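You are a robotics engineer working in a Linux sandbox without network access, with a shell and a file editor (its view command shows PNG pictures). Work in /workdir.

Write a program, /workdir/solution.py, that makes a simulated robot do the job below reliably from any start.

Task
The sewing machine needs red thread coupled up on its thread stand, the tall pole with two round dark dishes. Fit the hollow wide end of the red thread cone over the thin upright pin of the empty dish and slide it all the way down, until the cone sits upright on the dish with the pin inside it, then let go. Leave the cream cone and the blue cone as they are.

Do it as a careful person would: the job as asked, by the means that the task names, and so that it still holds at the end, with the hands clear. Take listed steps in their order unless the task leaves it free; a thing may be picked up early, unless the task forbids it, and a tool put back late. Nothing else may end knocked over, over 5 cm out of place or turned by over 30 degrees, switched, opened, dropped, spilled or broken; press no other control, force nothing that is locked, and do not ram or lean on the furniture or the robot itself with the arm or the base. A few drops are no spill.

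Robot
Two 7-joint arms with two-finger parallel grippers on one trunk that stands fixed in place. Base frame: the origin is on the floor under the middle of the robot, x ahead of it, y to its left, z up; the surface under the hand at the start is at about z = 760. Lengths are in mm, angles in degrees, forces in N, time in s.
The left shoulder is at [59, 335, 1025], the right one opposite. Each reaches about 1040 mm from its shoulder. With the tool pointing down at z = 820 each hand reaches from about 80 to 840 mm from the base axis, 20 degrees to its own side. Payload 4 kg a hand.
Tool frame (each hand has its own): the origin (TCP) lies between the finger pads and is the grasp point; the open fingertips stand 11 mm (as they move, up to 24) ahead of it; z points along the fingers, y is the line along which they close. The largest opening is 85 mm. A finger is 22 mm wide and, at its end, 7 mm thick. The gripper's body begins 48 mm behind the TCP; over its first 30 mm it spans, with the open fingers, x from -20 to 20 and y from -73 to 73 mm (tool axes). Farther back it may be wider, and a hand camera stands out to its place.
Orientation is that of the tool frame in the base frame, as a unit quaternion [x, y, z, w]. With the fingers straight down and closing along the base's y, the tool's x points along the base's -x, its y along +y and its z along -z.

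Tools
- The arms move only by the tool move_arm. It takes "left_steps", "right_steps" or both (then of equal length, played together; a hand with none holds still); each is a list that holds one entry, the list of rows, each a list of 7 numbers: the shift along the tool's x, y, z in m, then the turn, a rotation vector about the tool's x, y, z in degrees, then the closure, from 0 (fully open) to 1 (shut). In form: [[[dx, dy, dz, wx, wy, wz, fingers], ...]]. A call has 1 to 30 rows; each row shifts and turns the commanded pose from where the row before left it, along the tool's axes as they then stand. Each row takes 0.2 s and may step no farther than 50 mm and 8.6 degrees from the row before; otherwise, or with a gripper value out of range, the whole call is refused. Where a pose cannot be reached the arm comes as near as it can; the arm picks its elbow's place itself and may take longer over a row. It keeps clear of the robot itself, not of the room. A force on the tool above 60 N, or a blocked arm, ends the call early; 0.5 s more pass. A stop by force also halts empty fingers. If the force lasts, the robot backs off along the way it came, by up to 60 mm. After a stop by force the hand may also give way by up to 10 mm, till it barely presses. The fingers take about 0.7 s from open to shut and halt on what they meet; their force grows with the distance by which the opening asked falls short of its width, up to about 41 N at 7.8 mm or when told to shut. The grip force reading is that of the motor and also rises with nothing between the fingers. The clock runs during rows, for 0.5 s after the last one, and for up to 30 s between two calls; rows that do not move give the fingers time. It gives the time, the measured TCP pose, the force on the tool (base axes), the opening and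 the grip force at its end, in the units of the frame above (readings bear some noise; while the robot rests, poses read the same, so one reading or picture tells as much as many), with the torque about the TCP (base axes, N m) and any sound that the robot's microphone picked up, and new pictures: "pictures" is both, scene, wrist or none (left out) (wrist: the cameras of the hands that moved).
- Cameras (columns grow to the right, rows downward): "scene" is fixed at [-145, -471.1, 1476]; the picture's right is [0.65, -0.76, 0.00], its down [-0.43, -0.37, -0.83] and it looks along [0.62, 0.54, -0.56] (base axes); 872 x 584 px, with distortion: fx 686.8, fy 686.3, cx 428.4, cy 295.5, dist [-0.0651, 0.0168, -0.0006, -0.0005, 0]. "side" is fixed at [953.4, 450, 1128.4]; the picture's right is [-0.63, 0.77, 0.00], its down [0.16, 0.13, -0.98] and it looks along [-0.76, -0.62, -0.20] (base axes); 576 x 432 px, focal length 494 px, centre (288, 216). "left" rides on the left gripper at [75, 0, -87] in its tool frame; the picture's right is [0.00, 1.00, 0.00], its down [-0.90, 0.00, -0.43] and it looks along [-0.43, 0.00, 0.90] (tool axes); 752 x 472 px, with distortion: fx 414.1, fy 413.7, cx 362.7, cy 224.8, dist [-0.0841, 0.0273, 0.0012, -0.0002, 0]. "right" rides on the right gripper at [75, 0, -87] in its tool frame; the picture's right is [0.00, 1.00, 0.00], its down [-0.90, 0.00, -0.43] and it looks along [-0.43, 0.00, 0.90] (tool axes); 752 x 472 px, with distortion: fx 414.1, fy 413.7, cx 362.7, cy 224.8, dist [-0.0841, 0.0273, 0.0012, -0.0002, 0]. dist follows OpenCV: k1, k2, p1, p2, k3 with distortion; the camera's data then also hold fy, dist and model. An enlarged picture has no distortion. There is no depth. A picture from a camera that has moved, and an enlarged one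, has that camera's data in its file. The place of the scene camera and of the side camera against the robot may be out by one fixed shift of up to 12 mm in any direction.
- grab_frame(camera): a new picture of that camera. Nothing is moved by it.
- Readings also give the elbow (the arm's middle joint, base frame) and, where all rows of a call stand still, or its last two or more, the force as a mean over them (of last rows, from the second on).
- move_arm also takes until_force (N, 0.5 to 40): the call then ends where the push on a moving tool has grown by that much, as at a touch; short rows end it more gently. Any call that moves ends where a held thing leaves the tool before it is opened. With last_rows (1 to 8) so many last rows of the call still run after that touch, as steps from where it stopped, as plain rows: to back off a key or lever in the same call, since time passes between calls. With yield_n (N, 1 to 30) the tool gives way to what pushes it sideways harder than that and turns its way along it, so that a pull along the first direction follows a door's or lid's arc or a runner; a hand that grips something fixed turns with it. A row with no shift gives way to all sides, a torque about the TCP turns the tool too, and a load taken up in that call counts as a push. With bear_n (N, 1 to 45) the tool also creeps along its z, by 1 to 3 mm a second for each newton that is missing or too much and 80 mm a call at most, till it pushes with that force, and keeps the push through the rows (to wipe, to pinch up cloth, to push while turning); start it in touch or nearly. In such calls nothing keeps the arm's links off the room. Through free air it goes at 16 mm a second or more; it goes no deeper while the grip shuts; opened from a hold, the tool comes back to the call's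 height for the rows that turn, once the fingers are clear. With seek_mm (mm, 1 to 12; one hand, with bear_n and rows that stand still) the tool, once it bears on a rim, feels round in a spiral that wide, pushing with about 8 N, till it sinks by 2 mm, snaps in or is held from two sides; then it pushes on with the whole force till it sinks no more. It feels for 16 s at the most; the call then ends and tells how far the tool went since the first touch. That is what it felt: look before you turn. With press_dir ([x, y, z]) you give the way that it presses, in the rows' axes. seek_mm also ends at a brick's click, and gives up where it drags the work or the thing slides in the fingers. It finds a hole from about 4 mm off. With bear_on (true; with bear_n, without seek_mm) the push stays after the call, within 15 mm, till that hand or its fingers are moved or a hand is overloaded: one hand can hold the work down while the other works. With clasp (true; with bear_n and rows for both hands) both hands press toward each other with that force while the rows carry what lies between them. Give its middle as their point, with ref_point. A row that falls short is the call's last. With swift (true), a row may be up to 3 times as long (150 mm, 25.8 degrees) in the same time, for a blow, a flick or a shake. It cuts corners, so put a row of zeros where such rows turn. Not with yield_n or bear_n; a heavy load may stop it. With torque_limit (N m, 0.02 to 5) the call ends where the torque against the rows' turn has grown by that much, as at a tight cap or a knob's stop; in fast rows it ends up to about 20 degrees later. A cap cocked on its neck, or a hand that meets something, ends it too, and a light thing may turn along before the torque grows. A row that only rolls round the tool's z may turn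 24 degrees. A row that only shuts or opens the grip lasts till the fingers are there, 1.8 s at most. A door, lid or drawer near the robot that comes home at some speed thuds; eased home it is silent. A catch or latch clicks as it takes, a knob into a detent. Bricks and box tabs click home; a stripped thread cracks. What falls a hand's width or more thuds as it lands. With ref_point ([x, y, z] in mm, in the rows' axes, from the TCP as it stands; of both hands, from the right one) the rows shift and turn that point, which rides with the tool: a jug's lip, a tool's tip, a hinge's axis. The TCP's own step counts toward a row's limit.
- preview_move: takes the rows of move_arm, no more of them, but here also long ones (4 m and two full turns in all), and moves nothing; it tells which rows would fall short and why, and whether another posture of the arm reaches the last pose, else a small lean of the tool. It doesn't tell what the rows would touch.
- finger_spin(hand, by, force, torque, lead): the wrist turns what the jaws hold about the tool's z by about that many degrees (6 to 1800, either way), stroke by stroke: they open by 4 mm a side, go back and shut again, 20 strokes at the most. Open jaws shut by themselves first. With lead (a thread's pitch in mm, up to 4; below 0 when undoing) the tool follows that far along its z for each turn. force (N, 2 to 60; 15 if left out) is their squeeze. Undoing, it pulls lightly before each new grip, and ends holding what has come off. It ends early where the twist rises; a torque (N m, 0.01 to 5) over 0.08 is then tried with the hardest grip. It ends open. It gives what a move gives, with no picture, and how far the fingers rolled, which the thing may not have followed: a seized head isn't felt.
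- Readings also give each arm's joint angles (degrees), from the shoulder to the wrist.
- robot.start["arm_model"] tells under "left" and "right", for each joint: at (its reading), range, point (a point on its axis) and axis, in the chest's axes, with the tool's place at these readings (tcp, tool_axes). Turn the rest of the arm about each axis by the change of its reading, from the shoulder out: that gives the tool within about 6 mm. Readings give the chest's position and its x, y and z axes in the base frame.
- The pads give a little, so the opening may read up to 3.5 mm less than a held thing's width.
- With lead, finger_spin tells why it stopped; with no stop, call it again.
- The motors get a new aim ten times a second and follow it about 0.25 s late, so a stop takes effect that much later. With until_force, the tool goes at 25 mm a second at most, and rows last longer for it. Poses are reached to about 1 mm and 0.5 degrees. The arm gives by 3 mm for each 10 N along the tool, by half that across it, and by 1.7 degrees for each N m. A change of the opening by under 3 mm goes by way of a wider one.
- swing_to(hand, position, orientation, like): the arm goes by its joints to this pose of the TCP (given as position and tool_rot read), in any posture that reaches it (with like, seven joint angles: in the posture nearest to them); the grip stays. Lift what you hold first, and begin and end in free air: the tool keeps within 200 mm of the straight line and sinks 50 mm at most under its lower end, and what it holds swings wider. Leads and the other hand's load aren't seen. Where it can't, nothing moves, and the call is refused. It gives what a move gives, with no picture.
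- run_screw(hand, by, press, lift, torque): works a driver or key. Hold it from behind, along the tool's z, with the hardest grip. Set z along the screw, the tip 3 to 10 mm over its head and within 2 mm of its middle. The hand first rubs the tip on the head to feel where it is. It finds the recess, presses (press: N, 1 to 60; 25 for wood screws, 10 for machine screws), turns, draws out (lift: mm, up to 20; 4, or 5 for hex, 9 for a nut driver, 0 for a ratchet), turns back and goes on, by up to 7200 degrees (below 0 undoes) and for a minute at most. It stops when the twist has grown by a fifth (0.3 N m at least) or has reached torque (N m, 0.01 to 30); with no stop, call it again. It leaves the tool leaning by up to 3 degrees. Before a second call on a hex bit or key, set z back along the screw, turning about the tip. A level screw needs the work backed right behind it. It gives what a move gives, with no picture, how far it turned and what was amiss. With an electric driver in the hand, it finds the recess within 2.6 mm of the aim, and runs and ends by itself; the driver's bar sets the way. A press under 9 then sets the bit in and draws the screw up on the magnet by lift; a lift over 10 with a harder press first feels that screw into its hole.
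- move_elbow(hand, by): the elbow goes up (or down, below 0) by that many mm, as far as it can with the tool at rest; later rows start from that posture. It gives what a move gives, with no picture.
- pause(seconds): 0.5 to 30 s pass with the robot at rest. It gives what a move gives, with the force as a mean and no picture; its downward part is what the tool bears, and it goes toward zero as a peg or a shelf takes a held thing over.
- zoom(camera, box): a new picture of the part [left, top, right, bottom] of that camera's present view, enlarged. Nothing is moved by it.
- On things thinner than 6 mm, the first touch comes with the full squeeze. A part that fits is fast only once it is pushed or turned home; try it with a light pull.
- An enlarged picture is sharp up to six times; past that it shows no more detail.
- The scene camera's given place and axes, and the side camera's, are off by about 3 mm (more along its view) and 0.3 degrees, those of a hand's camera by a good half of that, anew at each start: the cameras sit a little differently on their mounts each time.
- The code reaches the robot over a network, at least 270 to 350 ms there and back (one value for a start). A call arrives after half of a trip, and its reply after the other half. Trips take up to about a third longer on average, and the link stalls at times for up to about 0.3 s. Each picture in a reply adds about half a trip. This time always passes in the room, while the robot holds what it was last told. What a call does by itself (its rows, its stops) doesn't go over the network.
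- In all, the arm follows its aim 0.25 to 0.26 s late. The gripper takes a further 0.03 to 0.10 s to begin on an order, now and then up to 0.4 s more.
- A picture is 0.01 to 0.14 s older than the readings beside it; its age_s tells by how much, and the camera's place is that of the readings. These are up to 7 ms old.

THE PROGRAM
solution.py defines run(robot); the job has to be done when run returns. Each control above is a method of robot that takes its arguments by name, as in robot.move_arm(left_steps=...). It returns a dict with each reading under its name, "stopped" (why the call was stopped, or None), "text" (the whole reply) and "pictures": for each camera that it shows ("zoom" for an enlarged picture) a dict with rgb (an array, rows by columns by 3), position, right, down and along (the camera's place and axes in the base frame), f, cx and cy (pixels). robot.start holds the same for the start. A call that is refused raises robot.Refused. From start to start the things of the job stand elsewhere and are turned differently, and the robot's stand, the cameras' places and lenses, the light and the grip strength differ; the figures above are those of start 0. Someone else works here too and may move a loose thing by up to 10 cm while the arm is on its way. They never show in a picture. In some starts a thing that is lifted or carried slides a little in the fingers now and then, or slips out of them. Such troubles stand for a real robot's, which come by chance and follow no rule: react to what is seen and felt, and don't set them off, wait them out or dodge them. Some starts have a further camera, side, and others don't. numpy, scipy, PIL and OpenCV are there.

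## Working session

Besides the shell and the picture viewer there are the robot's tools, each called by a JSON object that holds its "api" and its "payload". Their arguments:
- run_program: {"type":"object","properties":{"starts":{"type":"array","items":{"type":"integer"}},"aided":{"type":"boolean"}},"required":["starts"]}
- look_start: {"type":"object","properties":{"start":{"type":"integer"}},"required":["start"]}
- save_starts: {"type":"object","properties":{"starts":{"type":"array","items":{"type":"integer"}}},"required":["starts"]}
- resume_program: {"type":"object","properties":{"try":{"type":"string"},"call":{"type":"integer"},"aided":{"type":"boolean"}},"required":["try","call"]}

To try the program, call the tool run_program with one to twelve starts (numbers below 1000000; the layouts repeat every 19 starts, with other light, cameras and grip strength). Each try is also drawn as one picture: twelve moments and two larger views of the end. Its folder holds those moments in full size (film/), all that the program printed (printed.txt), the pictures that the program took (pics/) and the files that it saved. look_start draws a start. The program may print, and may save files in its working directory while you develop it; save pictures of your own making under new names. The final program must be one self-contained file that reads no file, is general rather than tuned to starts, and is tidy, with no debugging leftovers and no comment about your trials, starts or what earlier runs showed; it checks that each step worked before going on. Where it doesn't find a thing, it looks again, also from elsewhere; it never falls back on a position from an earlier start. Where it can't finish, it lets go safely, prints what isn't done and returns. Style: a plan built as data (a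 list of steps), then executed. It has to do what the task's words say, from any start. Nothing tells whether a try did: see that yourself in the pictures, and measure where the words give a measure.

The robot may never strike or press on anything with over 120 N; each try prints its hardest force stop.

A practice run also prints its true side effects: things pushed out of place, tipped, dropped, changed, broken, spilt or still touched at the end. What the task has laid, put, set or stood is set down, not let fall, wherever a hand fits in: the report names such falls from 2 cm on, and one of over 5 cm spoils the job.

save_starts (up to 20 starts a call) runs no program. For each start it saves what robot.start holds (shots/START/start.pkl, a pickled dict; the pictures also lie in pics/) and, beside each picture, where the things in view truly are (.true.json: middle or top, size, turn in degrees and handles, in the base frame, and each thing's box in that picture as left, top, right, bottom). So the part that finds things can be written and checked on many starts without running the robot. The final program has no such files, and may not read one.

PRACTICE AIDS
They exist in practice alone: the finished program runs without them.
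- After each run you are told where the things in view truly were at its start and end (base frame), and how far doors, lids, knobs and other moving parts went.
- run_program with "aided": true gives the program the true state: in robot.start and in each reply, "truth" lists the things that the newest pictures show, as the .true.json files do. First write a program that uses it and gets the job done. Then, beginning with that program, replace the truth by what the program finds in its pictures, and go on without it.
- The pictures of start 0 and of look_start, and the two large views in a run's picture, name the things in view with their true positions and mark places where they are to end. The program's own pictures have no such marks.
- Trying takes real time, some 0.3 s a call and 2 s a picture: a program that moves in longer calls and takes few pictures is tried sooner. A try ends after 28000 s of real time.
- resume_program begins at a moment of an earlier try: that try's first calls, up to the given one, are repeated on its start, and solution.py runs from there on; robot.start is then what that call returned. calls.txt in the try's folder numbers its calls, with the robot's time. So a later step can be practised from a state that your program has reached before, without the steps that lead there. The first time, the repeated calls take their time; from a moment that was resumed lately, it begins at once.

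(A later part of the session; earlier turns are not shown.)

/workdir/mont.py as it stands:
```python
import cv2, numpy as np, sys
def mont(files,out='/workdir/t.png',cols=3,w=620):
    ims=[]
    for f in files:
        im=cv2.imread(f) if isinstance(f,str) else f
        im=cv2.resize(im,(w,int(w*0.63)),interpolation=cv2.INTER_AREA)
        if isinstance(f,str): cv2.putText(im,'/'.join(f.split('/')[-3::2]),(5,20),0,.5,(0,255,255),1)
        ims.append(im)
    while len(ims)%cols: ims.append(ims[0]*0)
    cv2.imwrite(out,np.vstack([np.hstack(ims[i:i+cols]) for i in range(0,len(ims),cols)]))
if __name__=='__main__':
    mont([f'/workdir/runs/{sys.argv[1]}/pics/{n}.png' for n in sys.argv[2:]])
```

View /workdir/t.png

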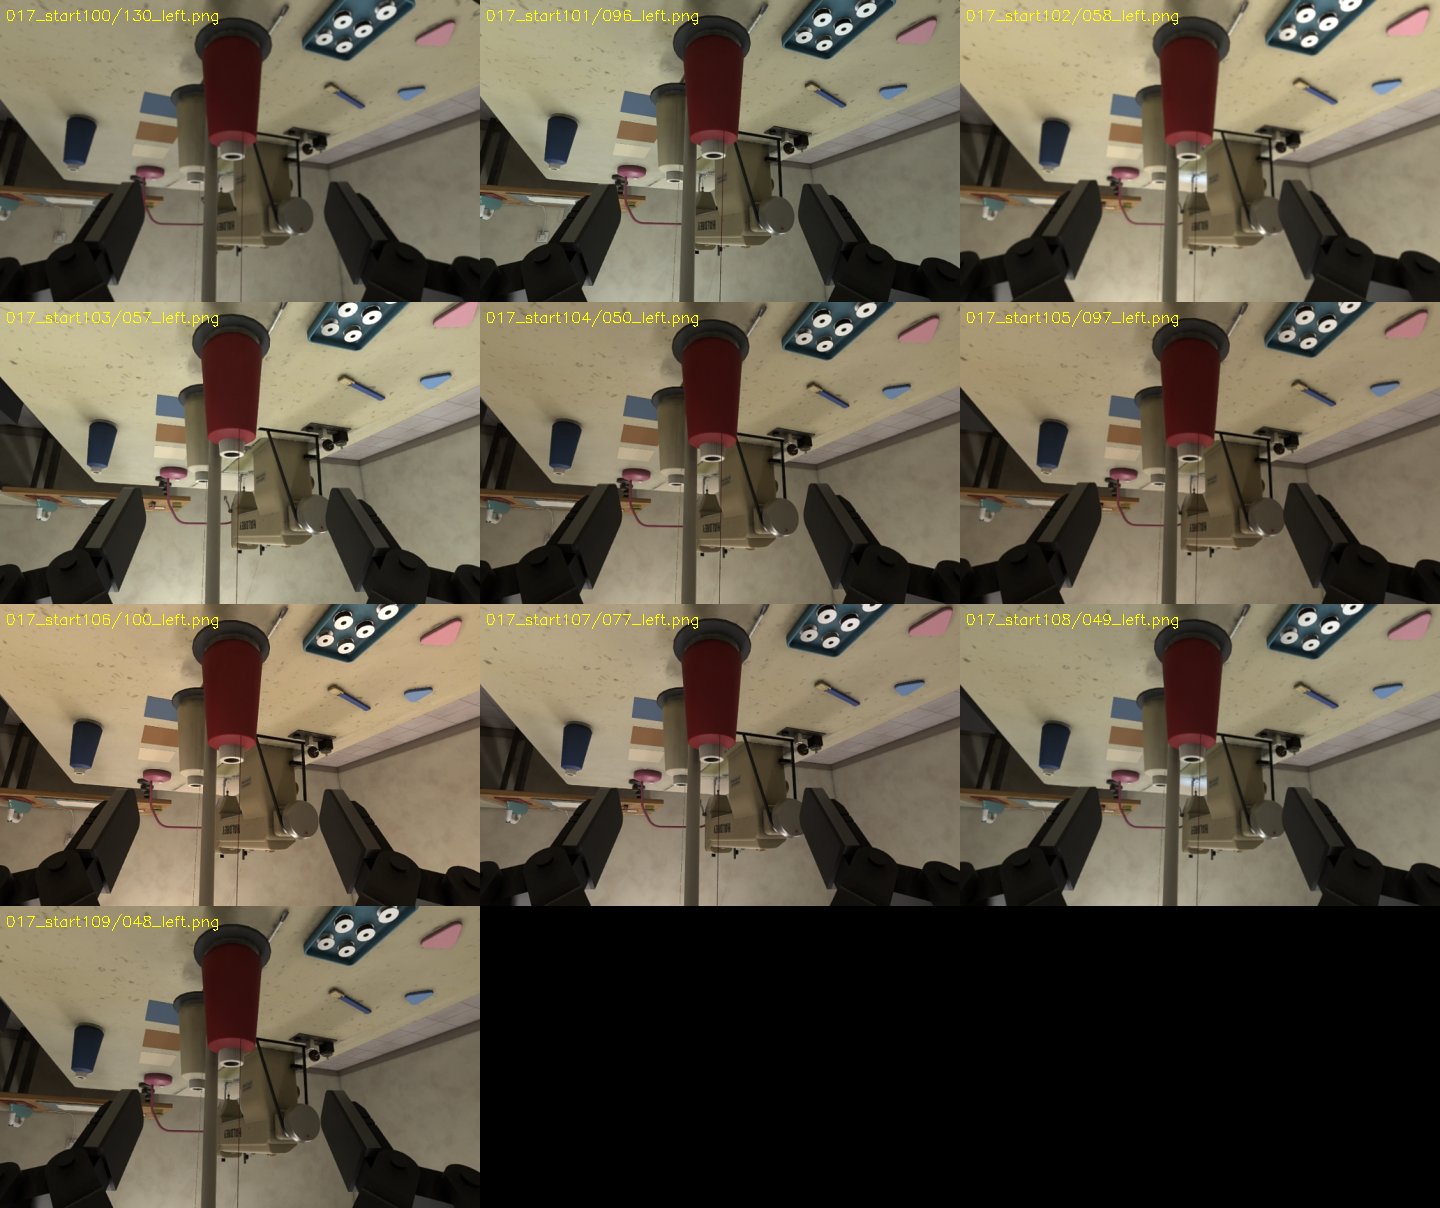

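{"api": "run_program", "payload": {"starts": [110,111,112,113,114,115,116,117,118], "aided": false}}

```text
start 110: the program ran to its end; ended at 86 s after 48 calls; force stops 0; side effects: none; picture: runs/018_start110/film.png
truly, at the start (base frame, mm): thread cone middle [285.0, -130.0, 818.0], turned 20.0 degrees; right thread stand dish top [580.0, 110.0, 824.0], turned 90.0 degrees; thread cone middle [395.0, -300.0, 818.0], turned 90.0 degrees; thread cone middle [580.0, -10.0, 882.0], turned 90.0 degrees; test swatch middle [560.0, -170.0, 760.0]; pocket facing middle [565.0, -320.0, 760.0]
truly, at the end (base frame, mm): thread cone middle [580.0, 107.0, 882.0], turned 57.0 degrees; right thread stand dish top [580.0, 110.0, 824.0], turned 90.0 degrees; thread cone middle [580.0, -10.0, 882.0], turned 90.0 degrees; full bobbin middle [703.0, 150.0, 768.0], turned 90.0 degrees; empty bobbin middle [703.0, 118.0, 768.0], turned 90.0 degrees; flat screwdriver middle [638.0, 50.0, 772.0], turned 92.0 degrees; bobbin tray middle [720.0, 150.0, 768.0], turned 94.0 degrees; empty bobbin middle [737.0, 182.0, 768.0], turned 90.0 degrees; full bobbin middle [737.0, 150.0, 768.0], turned 90.0 degrees; full bobbin middle [737.0, 118.0, 768.0], turned 90.0 degrees; marking chalk middle [838.0, 178.0, 763.0], turned 140.0 degrees; thread cone middle [395.0, -300.0, 818.0], turned 90.0 degrees; lint brush middle [856.0, 8.0, 764.0], turned 165.0 degrees; test swatch middle [560.0, -170.0, 760.0]
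truly, parts that move: handwheel turns from 0 (shut) to 360 (open) degrees: 0 at the start, 0 to 0 on the way, 0 at the end
Done: the red cone sits upright on the dish with the pin inside it.

start 111: the program ran to its end; ended at 98 s after 62 calls; force stops 0; side effects: none; picture: runs/018_start111/film.png
truly, at the start (base frame, mm): thread cone middle [408.0, -130.0, 818.0], turned 132.0 degrees; right thread stand dish top [580.0, 60.0, 824.0], turned 90.0 degrees; thread cone middle [395.0, -350.0, 818.0], turned 90.0 degrees; thread cone middle [580.0, -60.0, 882.0], turned 90.0 degrees
truly, at the end (base frame, mm): thread cone middle [581.0, 59.0, 882.0], turned 164.0 degrees; right thread stand dish top [580.0, 60.0, 824.0], turned 90.0 degrees; thread cone middle [580.0, -60.0, 882.0], turned 90.0 degrees; full bobbin middle [703.0, 100.0, 768.0], turned 90.0 degrees; empty bobbin middle [703.0, 68.0, 768.0], turned 90.0 degrees; bobbin tray middle [720.0, 100.0, 768.0], turned 94.0 degrees; empty bobbin middle [737.0, 132.0, 768.0], turned 90.0 degrees; flat screwdriver middle [638.0, 0.0, 772.0], turned 92.0 degrees; full bobbin middle [737.0, 100.0, 768.0], turned 90.0 degrees; full bobbin middle [737.0, 68.0, 768.0], turned 90.0 degrees; marking chalk middle [838.0, 128.0, 763.0], turned 140.0 degrees; thread cone middle [395.0, -350.0, 818.0], turned 90.0 degrees; lint brush middle [856.0, -41.0, 764.0], turned 165.0 degrees
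truly, parts that move: handwheel turns from 0 (shut) to 360 (open) degrees: 0 at the start, 0 to 0 on the way, 0 at the end
carry the cone to the stand: the cone sits 27 mm out of place in the fingers
Done: the red cone sits upright on the dish with the pin inside it.

start 112: the program ran to its end; ended at 124 s after 84 calls; force stops 0; side effects: none; picture: runs/018_start112/film.png
truly, at the start (base frame, mm): thread cone middle [402.0, -69.0, 818.0], turned 80.0 degrees; right thread stand dish top [630.0, 110.0, 824.0], turned 90.0 degrees; thread cone middle [630.0, -10.0, 882.0], turned 90.0 degrees; thread cone middle [445.0, -300.0, 818.0], turned 90.0 degrees; test swatch middle [610.0, -170.0, 760.0]
truly, at the end (base frame, mm): thread cone middle [630.0, 110.0, 882.0], turned 89.0 degrees; right thread stand dish top [630.0, 110.0, 824.0], turned 90.0 degrees; thread cone middle [630.0, -10.0, 882.0], turned 90.0 degrees; full bobbin middle [753.0, 150.0, 768.0], turned 90.0 degrees; empty bobbin middle [753.0, 118.0, 768.0], turned 90.0 degrees; flat screwdriver middle [688.0, 50.0, 772.0], turned 92.0 degrees; bobbin tray middle [770.0, 150.0, 768.0], turned 94.0 degrees; empty bobbin middle [787.0, 182.0, 768.0], turned 90.0 degrees; full bobbin middle [787.0, 150.0, 768.0], turned 90.0 degrees; full bobbin middle [787.0, 118.0, 768.0], turned 90.0 degrees; marking chalk middle [888.0, 178.0, 763.0], turned 140.0 degrees; thread cone middle [445.0, -300.0, 818.0], turned 90.0 degrees; lint brush middle [906.0, 8.0, 764.0], turned 165.0 degrees; test swatch middle [610.0, -170.0, 760.0]
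truly, parts that move: table drawer slides from 0 (shut) to 220 (open) mm: 0 at the start, 0 to 0 on the way, 0 at the end; handwheel turns from 0 (shut) to 360 (open) degrees: 0 at the start, 0 to 0 on the way, 0 at the end
carry the cone to the stand: the cone sits 27 mm out of place in the fingers
carry the cone to the stand: the cone sits 20 mm out of place in the fingers
Done: the red cone sits upright on the dish with the pin inside it.

start 113: the program ran to its end; ended at 80 s after 51 calls; force stops 0; side effects: none; picture: runs/018_start113/film.png
truly, at the start (base frame, mm): thread cone middle [297.0, -94.0, 818.0], turned -121.0 degrees; right thread stand dish top [580.0, 60.0, 824.0], turned 90.0 degrees; thread cone middle [580.0, -60.0, 882.0], turned 90.0 degrees; thread cone middle [395.0, -350.0, 818.0], turned 90.0 degrees; test swatch middle [560.0, -220.0, 760.0]
truly, at the end (base frame, mm): thread cone middle [581.0, 59.0, 882.0], turned -96.0 degrees; right thread stand dish top [580.0, 60.0, 824.0], turned 90.0 degrees; thread cone middle [580.0, -60.0, 882.0], turned 90.0 degrees; full bobbin middle [703.0, 100.0, 768.0], turned 90.0 degrees; empty bobbin middle [703.0, 68.0, 768.0], turned 90.0 degrees; bobbin tray middle [720.0, 100.0, 768.0], turned 94.0 degrees; empty bobbin middle [737.0, 132.0, 768.0], turned 90.0 degrees; flat screwdriver middle [638.0, 0.0, 772.0], turned 92.0 degrees; full bobbin middle [737.0, 100.0, 768.0], turned 90.0 degrees; full bobbin middle [737.0, 68.0, 768.0], turned 90.0 degrees; marking chalk middle [838.0, 128.0, 763.0], turned 140.0 degrees; thread cone middle [395.0, -350.0, 818.0], turned 90.0 degrees; lint brush middle [856.0, -41.0, 764.0], turned 165.0 degrees
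truly, parts that move: handwheel turns from 0 (shut) to 360 (open) degrees: 0 at the start, 0 to 0 on the way, 0 at the end
Done: the red cone sits upright on the dish with the pin inside it.

start 114: the program ran to its end; ended at 119 s after 74 calls; force stops 0; side effects: none; picture: runs/018_start114/film.png
truly, at the start (base frame, mm): thread cone middle [283.0, -139.0, 818.0], turned -78.0 degrees; right thread stand dish top [580.0, 110.0, 824.0], turned 90.0 degrees; thread cone middle [580.0, -10.0, 882.0], turned 90.0 degrees; thread cone middle [395.0, -300.0, 818.0], turned 90.0 degrees; test swatch middle [560.0, -170.0, 760.0]; pocket facing middle [565.0, -320.0, 760.0]; flat screwdriver middle [638.0, 50.0, 772.0], turned 92.0 degrees
truly, at the end (base frame, mm): thread cone middle [580.0, 107.0, 882.0], turned -48.0 degrees; right thread stand dish top [580.0, 110.0, 824.0], turned 90.0 degrees; thread cone middle [580.0, -10.0, 882.0], turned 90.0 degrees; full bobbin middle [703.0, 150.0, 768.0], turned 90.0 degrees; empty bobbin middle [703.0, 118.0, 768.0], turned 90.0 degrees; flat screwdriver middle [638.0, 50.0, 772.0], turned 92.0 degrees; bobbin tray middle [720.0, 150.0, 768.0], turned 94.0 degrees; empty bobbin middle [737.0, 182.0, 768.0], turned 90.0 degrees; full bobbin middle [737.0, 150.0, 768.0], turned 90.0 degrees; full bobbin middle [737.0, 118.0, 768.0], turned 90.0 degrees; marking chalk middle [838.0, 178.0, 763.0], turned 140.0 degrees; thread cone middle [395.0, -300.0, 818.0], turned 90.0 degrees; lint brush middle [856.0, 9.0, 764.0], turned 165.0 degrees; test swatch middle [560.0, -170.0, 760.0]
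truly, parts that move: handwheel turns from 0 (shut) to 360 (open) degrees: 0 at the start, 0 to 0 on the way, 0 at the end
carry the cone to the stand: the cone sits 28 mm out of place in the fingers
Done: the red cone sits upright on the dish with the pin inside it.

start 115: the program ran to its end; ended at 103 s after 61 calls; force stops 0; side effects: none; picture: runs/018_start115/film.png
truly, at the start (base frame, mm): thread cone middle [452.0, -75.0, 818.0], turned 77.0 degrees; right thread stand dish top [580.0, 110.0, 824.0], turned 90.0 degrees; thread cone middle [395.0, -300.0, 818.0], turned 90.0 degrees; thread cone middle [580.0, -10.0, 882.0], turned 90.0 degrees; test swatch middle [560.0, -170.0, 760.0]; pocket facing middle [565.0, -320.0, 760.0]; flat screwdriver middle [638.0, 50.0, 772.0], turned 92.0 degrees
truly, at the end (base frame, mm): thread cone middle [579.0, 110.0, 882.0], turned 95.0 degrees; right thread stand dish top [580.0, 110.0, 824.0], turned 90.0 degrees; thread cone middle [580.0, -10.0, 882.0], turned 90.0 degrees; full bobbin middle [703.0, 150.0, 768.0], turned 90.0 degrees; empty bobbin middle [703.0, 118.0, 768.0], turned 90.0 degrees; bobbin tray middle [720.0, 150.0, 768.0], turned 94.0 degrees; flat screwdriver middle [638.0, 50.0, 772.0], turned 92.0 degrees; empty bobbin middle [737.0, 182.0, 768.0], turned 90.0 degrees; full bobbin middle [737.0, 150.0, 768.0], turned 90.0 degrees; full bobbin middle [737.0, 118.0, 768.0], turned 90.0 degrees; marking chalk middle [838.0, 178.0, 763.0], turned 140.0 degrees; thread cone middle [395.0, -300.0, 818.0], turned 90.0 degrees; lint brush middle [856.0, 9.0, 764.0], turned 165.0 degrees; test swatch middle [560.0, -170.0, 760.0]
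truly, parts that move: handwheel turns from 0 (shut) to 360 (open) degrees: 0 at the start, 0 to 0 on the way, 0 at the end
carry the cone to the stand: the cone sits 22 mm out of place in the fingers
Done: the red cone sits upright on the dish with the pin inside it.

start 116: the program ran to its end; ended at 74 s after 41 calls; force stops 0; side effects: none; picture: runs/018_start116/film.png
truly, at the start (base frame, mm): thread cone middle [385.0, -105.0, 818.0], turned -15.0 degrees; right thread stand dish top [580.0, 160.0, 824.0], turned 90.0 degrees; thread cone middle [580.0, 40.0, 882.0], turned 90.0 degrees; thread cone middle [395.0, -250.0, 818.0], turned 90.0 degrees; flat screwdriver middle [638.0, 100.0, 772.0], turned 92.0 degrees; test swatch middle [560.0, -120.0, 760.0]; pocket facing middle [565.0, -270.0, 760.0]; empty bobbin middle [703.0, 168.0, 768.0], turned 90.0 degrees; full bobbin middle [703.0, 200.0, 768.0], turned 90.0 degrees
truly, at the end (base frame, mm): thread cone middle [579.0, 161.0, 882.0], turned 12.0 degrees; right thread stand dish top [580.0, 160.0, 824.0], turned 90.0 degrees; thread cone middle [580.0, 40.0, 882.0], turned 90.0 degrees; full bobbin middle [703.0, 200.0, 768.0], turned 90.0 degrees; empty bobbin middle [703.0, 168.0, 768.0], turned 90.0 degrees; flat screwdriver middle [638.0, 100.0, 772.0], turned 92.0 degrees; bobbin tray middle [720.0, 200.0, 768.0], turned 94.0 degrees; empty bobbin middle [737.0, 232.0, 768.0], turned 90.0 degrees; full bobbin middle [737.0, 200.0, 768.0], turned 90.0 degrees; full bobbin middle [737.0, 168.0, 768.0], turned 90.0 degrees; marking chalk middle [838.0, 228.0, 763.0], turned 140.0 degrees; thread cone middle [395.0, -250.0, 818.0], turned 90.0 degrees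; lint brush middle [856.0, 59.0, 764.0], turned 165.0 degrees; test swatch middle [560.0, -120.0, 760.0]
truly, parts that move: handwheel turns from 0 (shut) to 360 (open) degrees: 0 at the start, 0 to 0 on the way, 0 at the end
Done: the red cone sits upright on the dish with the pin inside it.

start 117: the program ran to its end; ended at 73 s after 41 calls; force stops 0; side effects: none; picture: runs/018_start117/film.png
truly, at the start (base frame, mm): thread cone middle [340.0, -220.0, 818.0], turned 172.0 degrees; right thread stand dish top [580.0, 60.0, 824.0], turned 90.0 degrees; thread cone middle [580.0, -60.0, 882.0], turned 90.0 degrees; flat screwdriver middle [638.0, 0.0, 772.0], turned 92.0 degrees; thread cone middle [395.0, -350.0, 818.0], turned 90.0 degrees; full bobbin middle [703.0, 100.0, 768.0], turned 90.0 degrees; empty bobbin middle [703.0, 68.0, 768.0], turned 90.0 degrees; bobbin tray middle [720.0, 100.0, 768.0], turned 94.0 degrees; full bobbin middle [737.0, 100.0, 768.0], turned 90.0 degrees; full bobbin middle [737.0, 68.0, 768.0], turned 90.0 degrees; empty bobbin middle [737.0, 132.0, 768.0], turned 90.0 degrees; test swatch middle [560.0, -220.0, 760.0]
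truly, at the end (base frame, mm): thread cone middle [579.0, 60.0, 882.0], turned -153.0 degrees; right thread stand dish top [580.0, 60.0, 824.0], turned 90.0 degrees; thread cone middle [580.0, -60.0, 882.0], turned 90.0 degrees; full bobbin middle [703.0, 100.0, 768.0], turned 90.0 degrees; empty bobbin middle [703.0, 68.0, 768.0], turned 90.0 degrees; bobbin tray middle [720.0, 100.0, 768.0], turned 94.0 degrees; empty bobbin middle [737.0, 132.0, 768.0], turned 90.0 degrees; flat screwdriver middle [638.0, 0.0, 772.0], turned 92.0 degrees; full bobbin middle [737.0, 100.0, 768.0], turned 90.0 degrees; full bobbin middle [737.0, 68.0, 768.0], turned 90.0 degrees; marking chalk middle [838.0, 128.0, 763.0], turned 140.0 degrees; thread cone middle [395.0, -350.0, 818.0], turned 90.0 degrees; lint brush middle [856.0, -41.0, 764.0], turned 165.0 degrees; test swatch middle [560.0, -220.0, 760.0]
truly, parts that move: handwheel turns from 0 (shut) to 360 (open) degrees: 0 at the start, 0 to 0 on the way, 0 at the end
Done: the red cone sits upright on the dish with the pin inside it.

start 118: the program ran to its end; ended at 79 s after 48 calls; force stops 0; side effects: none; picture: runs/018_start118/film.png
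truly, at the start (base frame, mm): thread cone middle [301.0, -84.0, 818.0], turned -53.0 degrees; right thread stand dish top [580.0, 110.0, 824.0], turned 90.0 degrees; thread cone middle [395.0, -300.0, 818.0], turned 90.0 degrees; thread cone middle [580.0, -10.0, 882.0], turned 90.0 degrees; test swatch middle [560.0, -170.0, 760.0]; pocket facing middle [565.0, -320.0, 760.0]; flat screwdriver middle [638.0, 50.0, 772.0], turned 92.0 degrees; full bobbin middle [703.0, 150.0, 768.0], turned 90.0 degrees; empty bobbin middle [703.0, 118.0, 768.0], turned 90.0 degrees
truly, at the end (base frame, mm): thread cone middle [582.0, 109.0, 882.0], turned -10.0 degrees; right thread stand dish top [580.0, 110.0, 824.0], turned 90.0 degrees; thread cone middle [580.0, -10.0, 882.0], turned 90.0 degrees; full bobbin middle [703.0, 150.0, 768.0], turned 90.0 degrees; empty bobbin middle [703.0, 118.0, 768.0], turned 90.0 degrees; bobbin tray middle [720.0, 150.0, 768.0], turned 94.0 degrees; flat screwdriver middle [638.0, 50.0, 772.0], turned 92.0 degrees; empty bobbin middle [737.0, 182.0, 768.0], turned 90.0 degrees; full bobbin middle [737.0, 150.0, 768.0], turned 90.0 degrees; full bobbin middle [737.0, 118.0, 768.0], turned 90.0 degrees; marking chalk middle [838.0, 178.0, 763.0], turned 140.0 degrees; thread cone middle [395.0, -300.0, 818.0], turned 90.0 degrees; lint brush middle [856.0, 9.0, 764.0], turned 165.0 degrees
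truly, parts that move: handwheel turns from 0 (shut) to 360 (open) degrees: 0 at the start, 0 to 0 on the way, 0 at the end
Done: the red cone sits upright on the dish with the pin inside it.
```

```bash
cd /workdir && python - <<'E'
import glob
from mont import mont
fs=[sorted(glob.glob(f'runs/018_start{s}/pics/*_left.png'))[-1] for s in range(110,119)]
mont(fs,cols=3,w=440)
E
for d in runs/017_* runs/018_*; do cmp -s solution.py $d/solution.py && s=same || s=DIFF; echo "$d $s slides=$(grep -c 'out of place' $d/printed.txt) lost=$(grep -c 'left the tool' $d/printed.txt)"; done
```

```text
runs/017_start100 same slides=3 lost=0
runs/017_start101 same slides=2 lost=0
runs/017_start102 same slides=0 lost=0
runs/017_start103 same slides=0 lost=0
runs/017_start104 same slides=0 lost=0
runs/017_start105 same slides=1 lost=1
runs/017_start106 same slides=2 lost=0
runs/017_start107 same slides=0 lost=1
runs/017_start108 same slides=0 lost=0
runs/017_start109 same slides=0 lost=0
runs/018_start110 same slides=0 lost=0
runs/018_start111 same slides=1 lost=0
runs/018_start112 same slides=2 lost=0
runs/018_start113 same slides=0 lost=0
runs/018_start114 same slides=1 lost=0
runs/018_start115 same slides=1 lost=0
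runs/018_start116 same slides=0 lost=0
runs/018_start117 same slides=0 lost=0
runs/018_start118 same slides=0 lost=0
```

View /workdir/t.png

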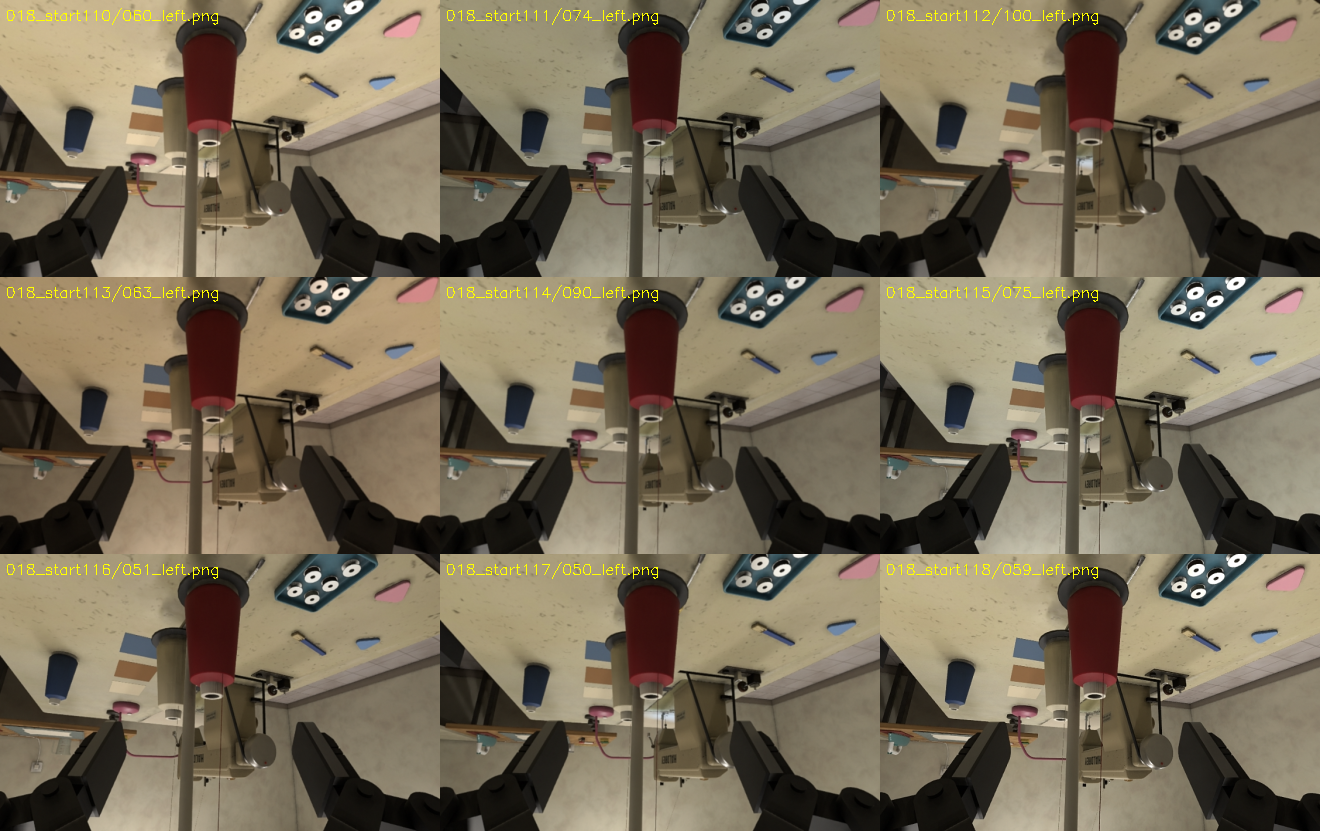

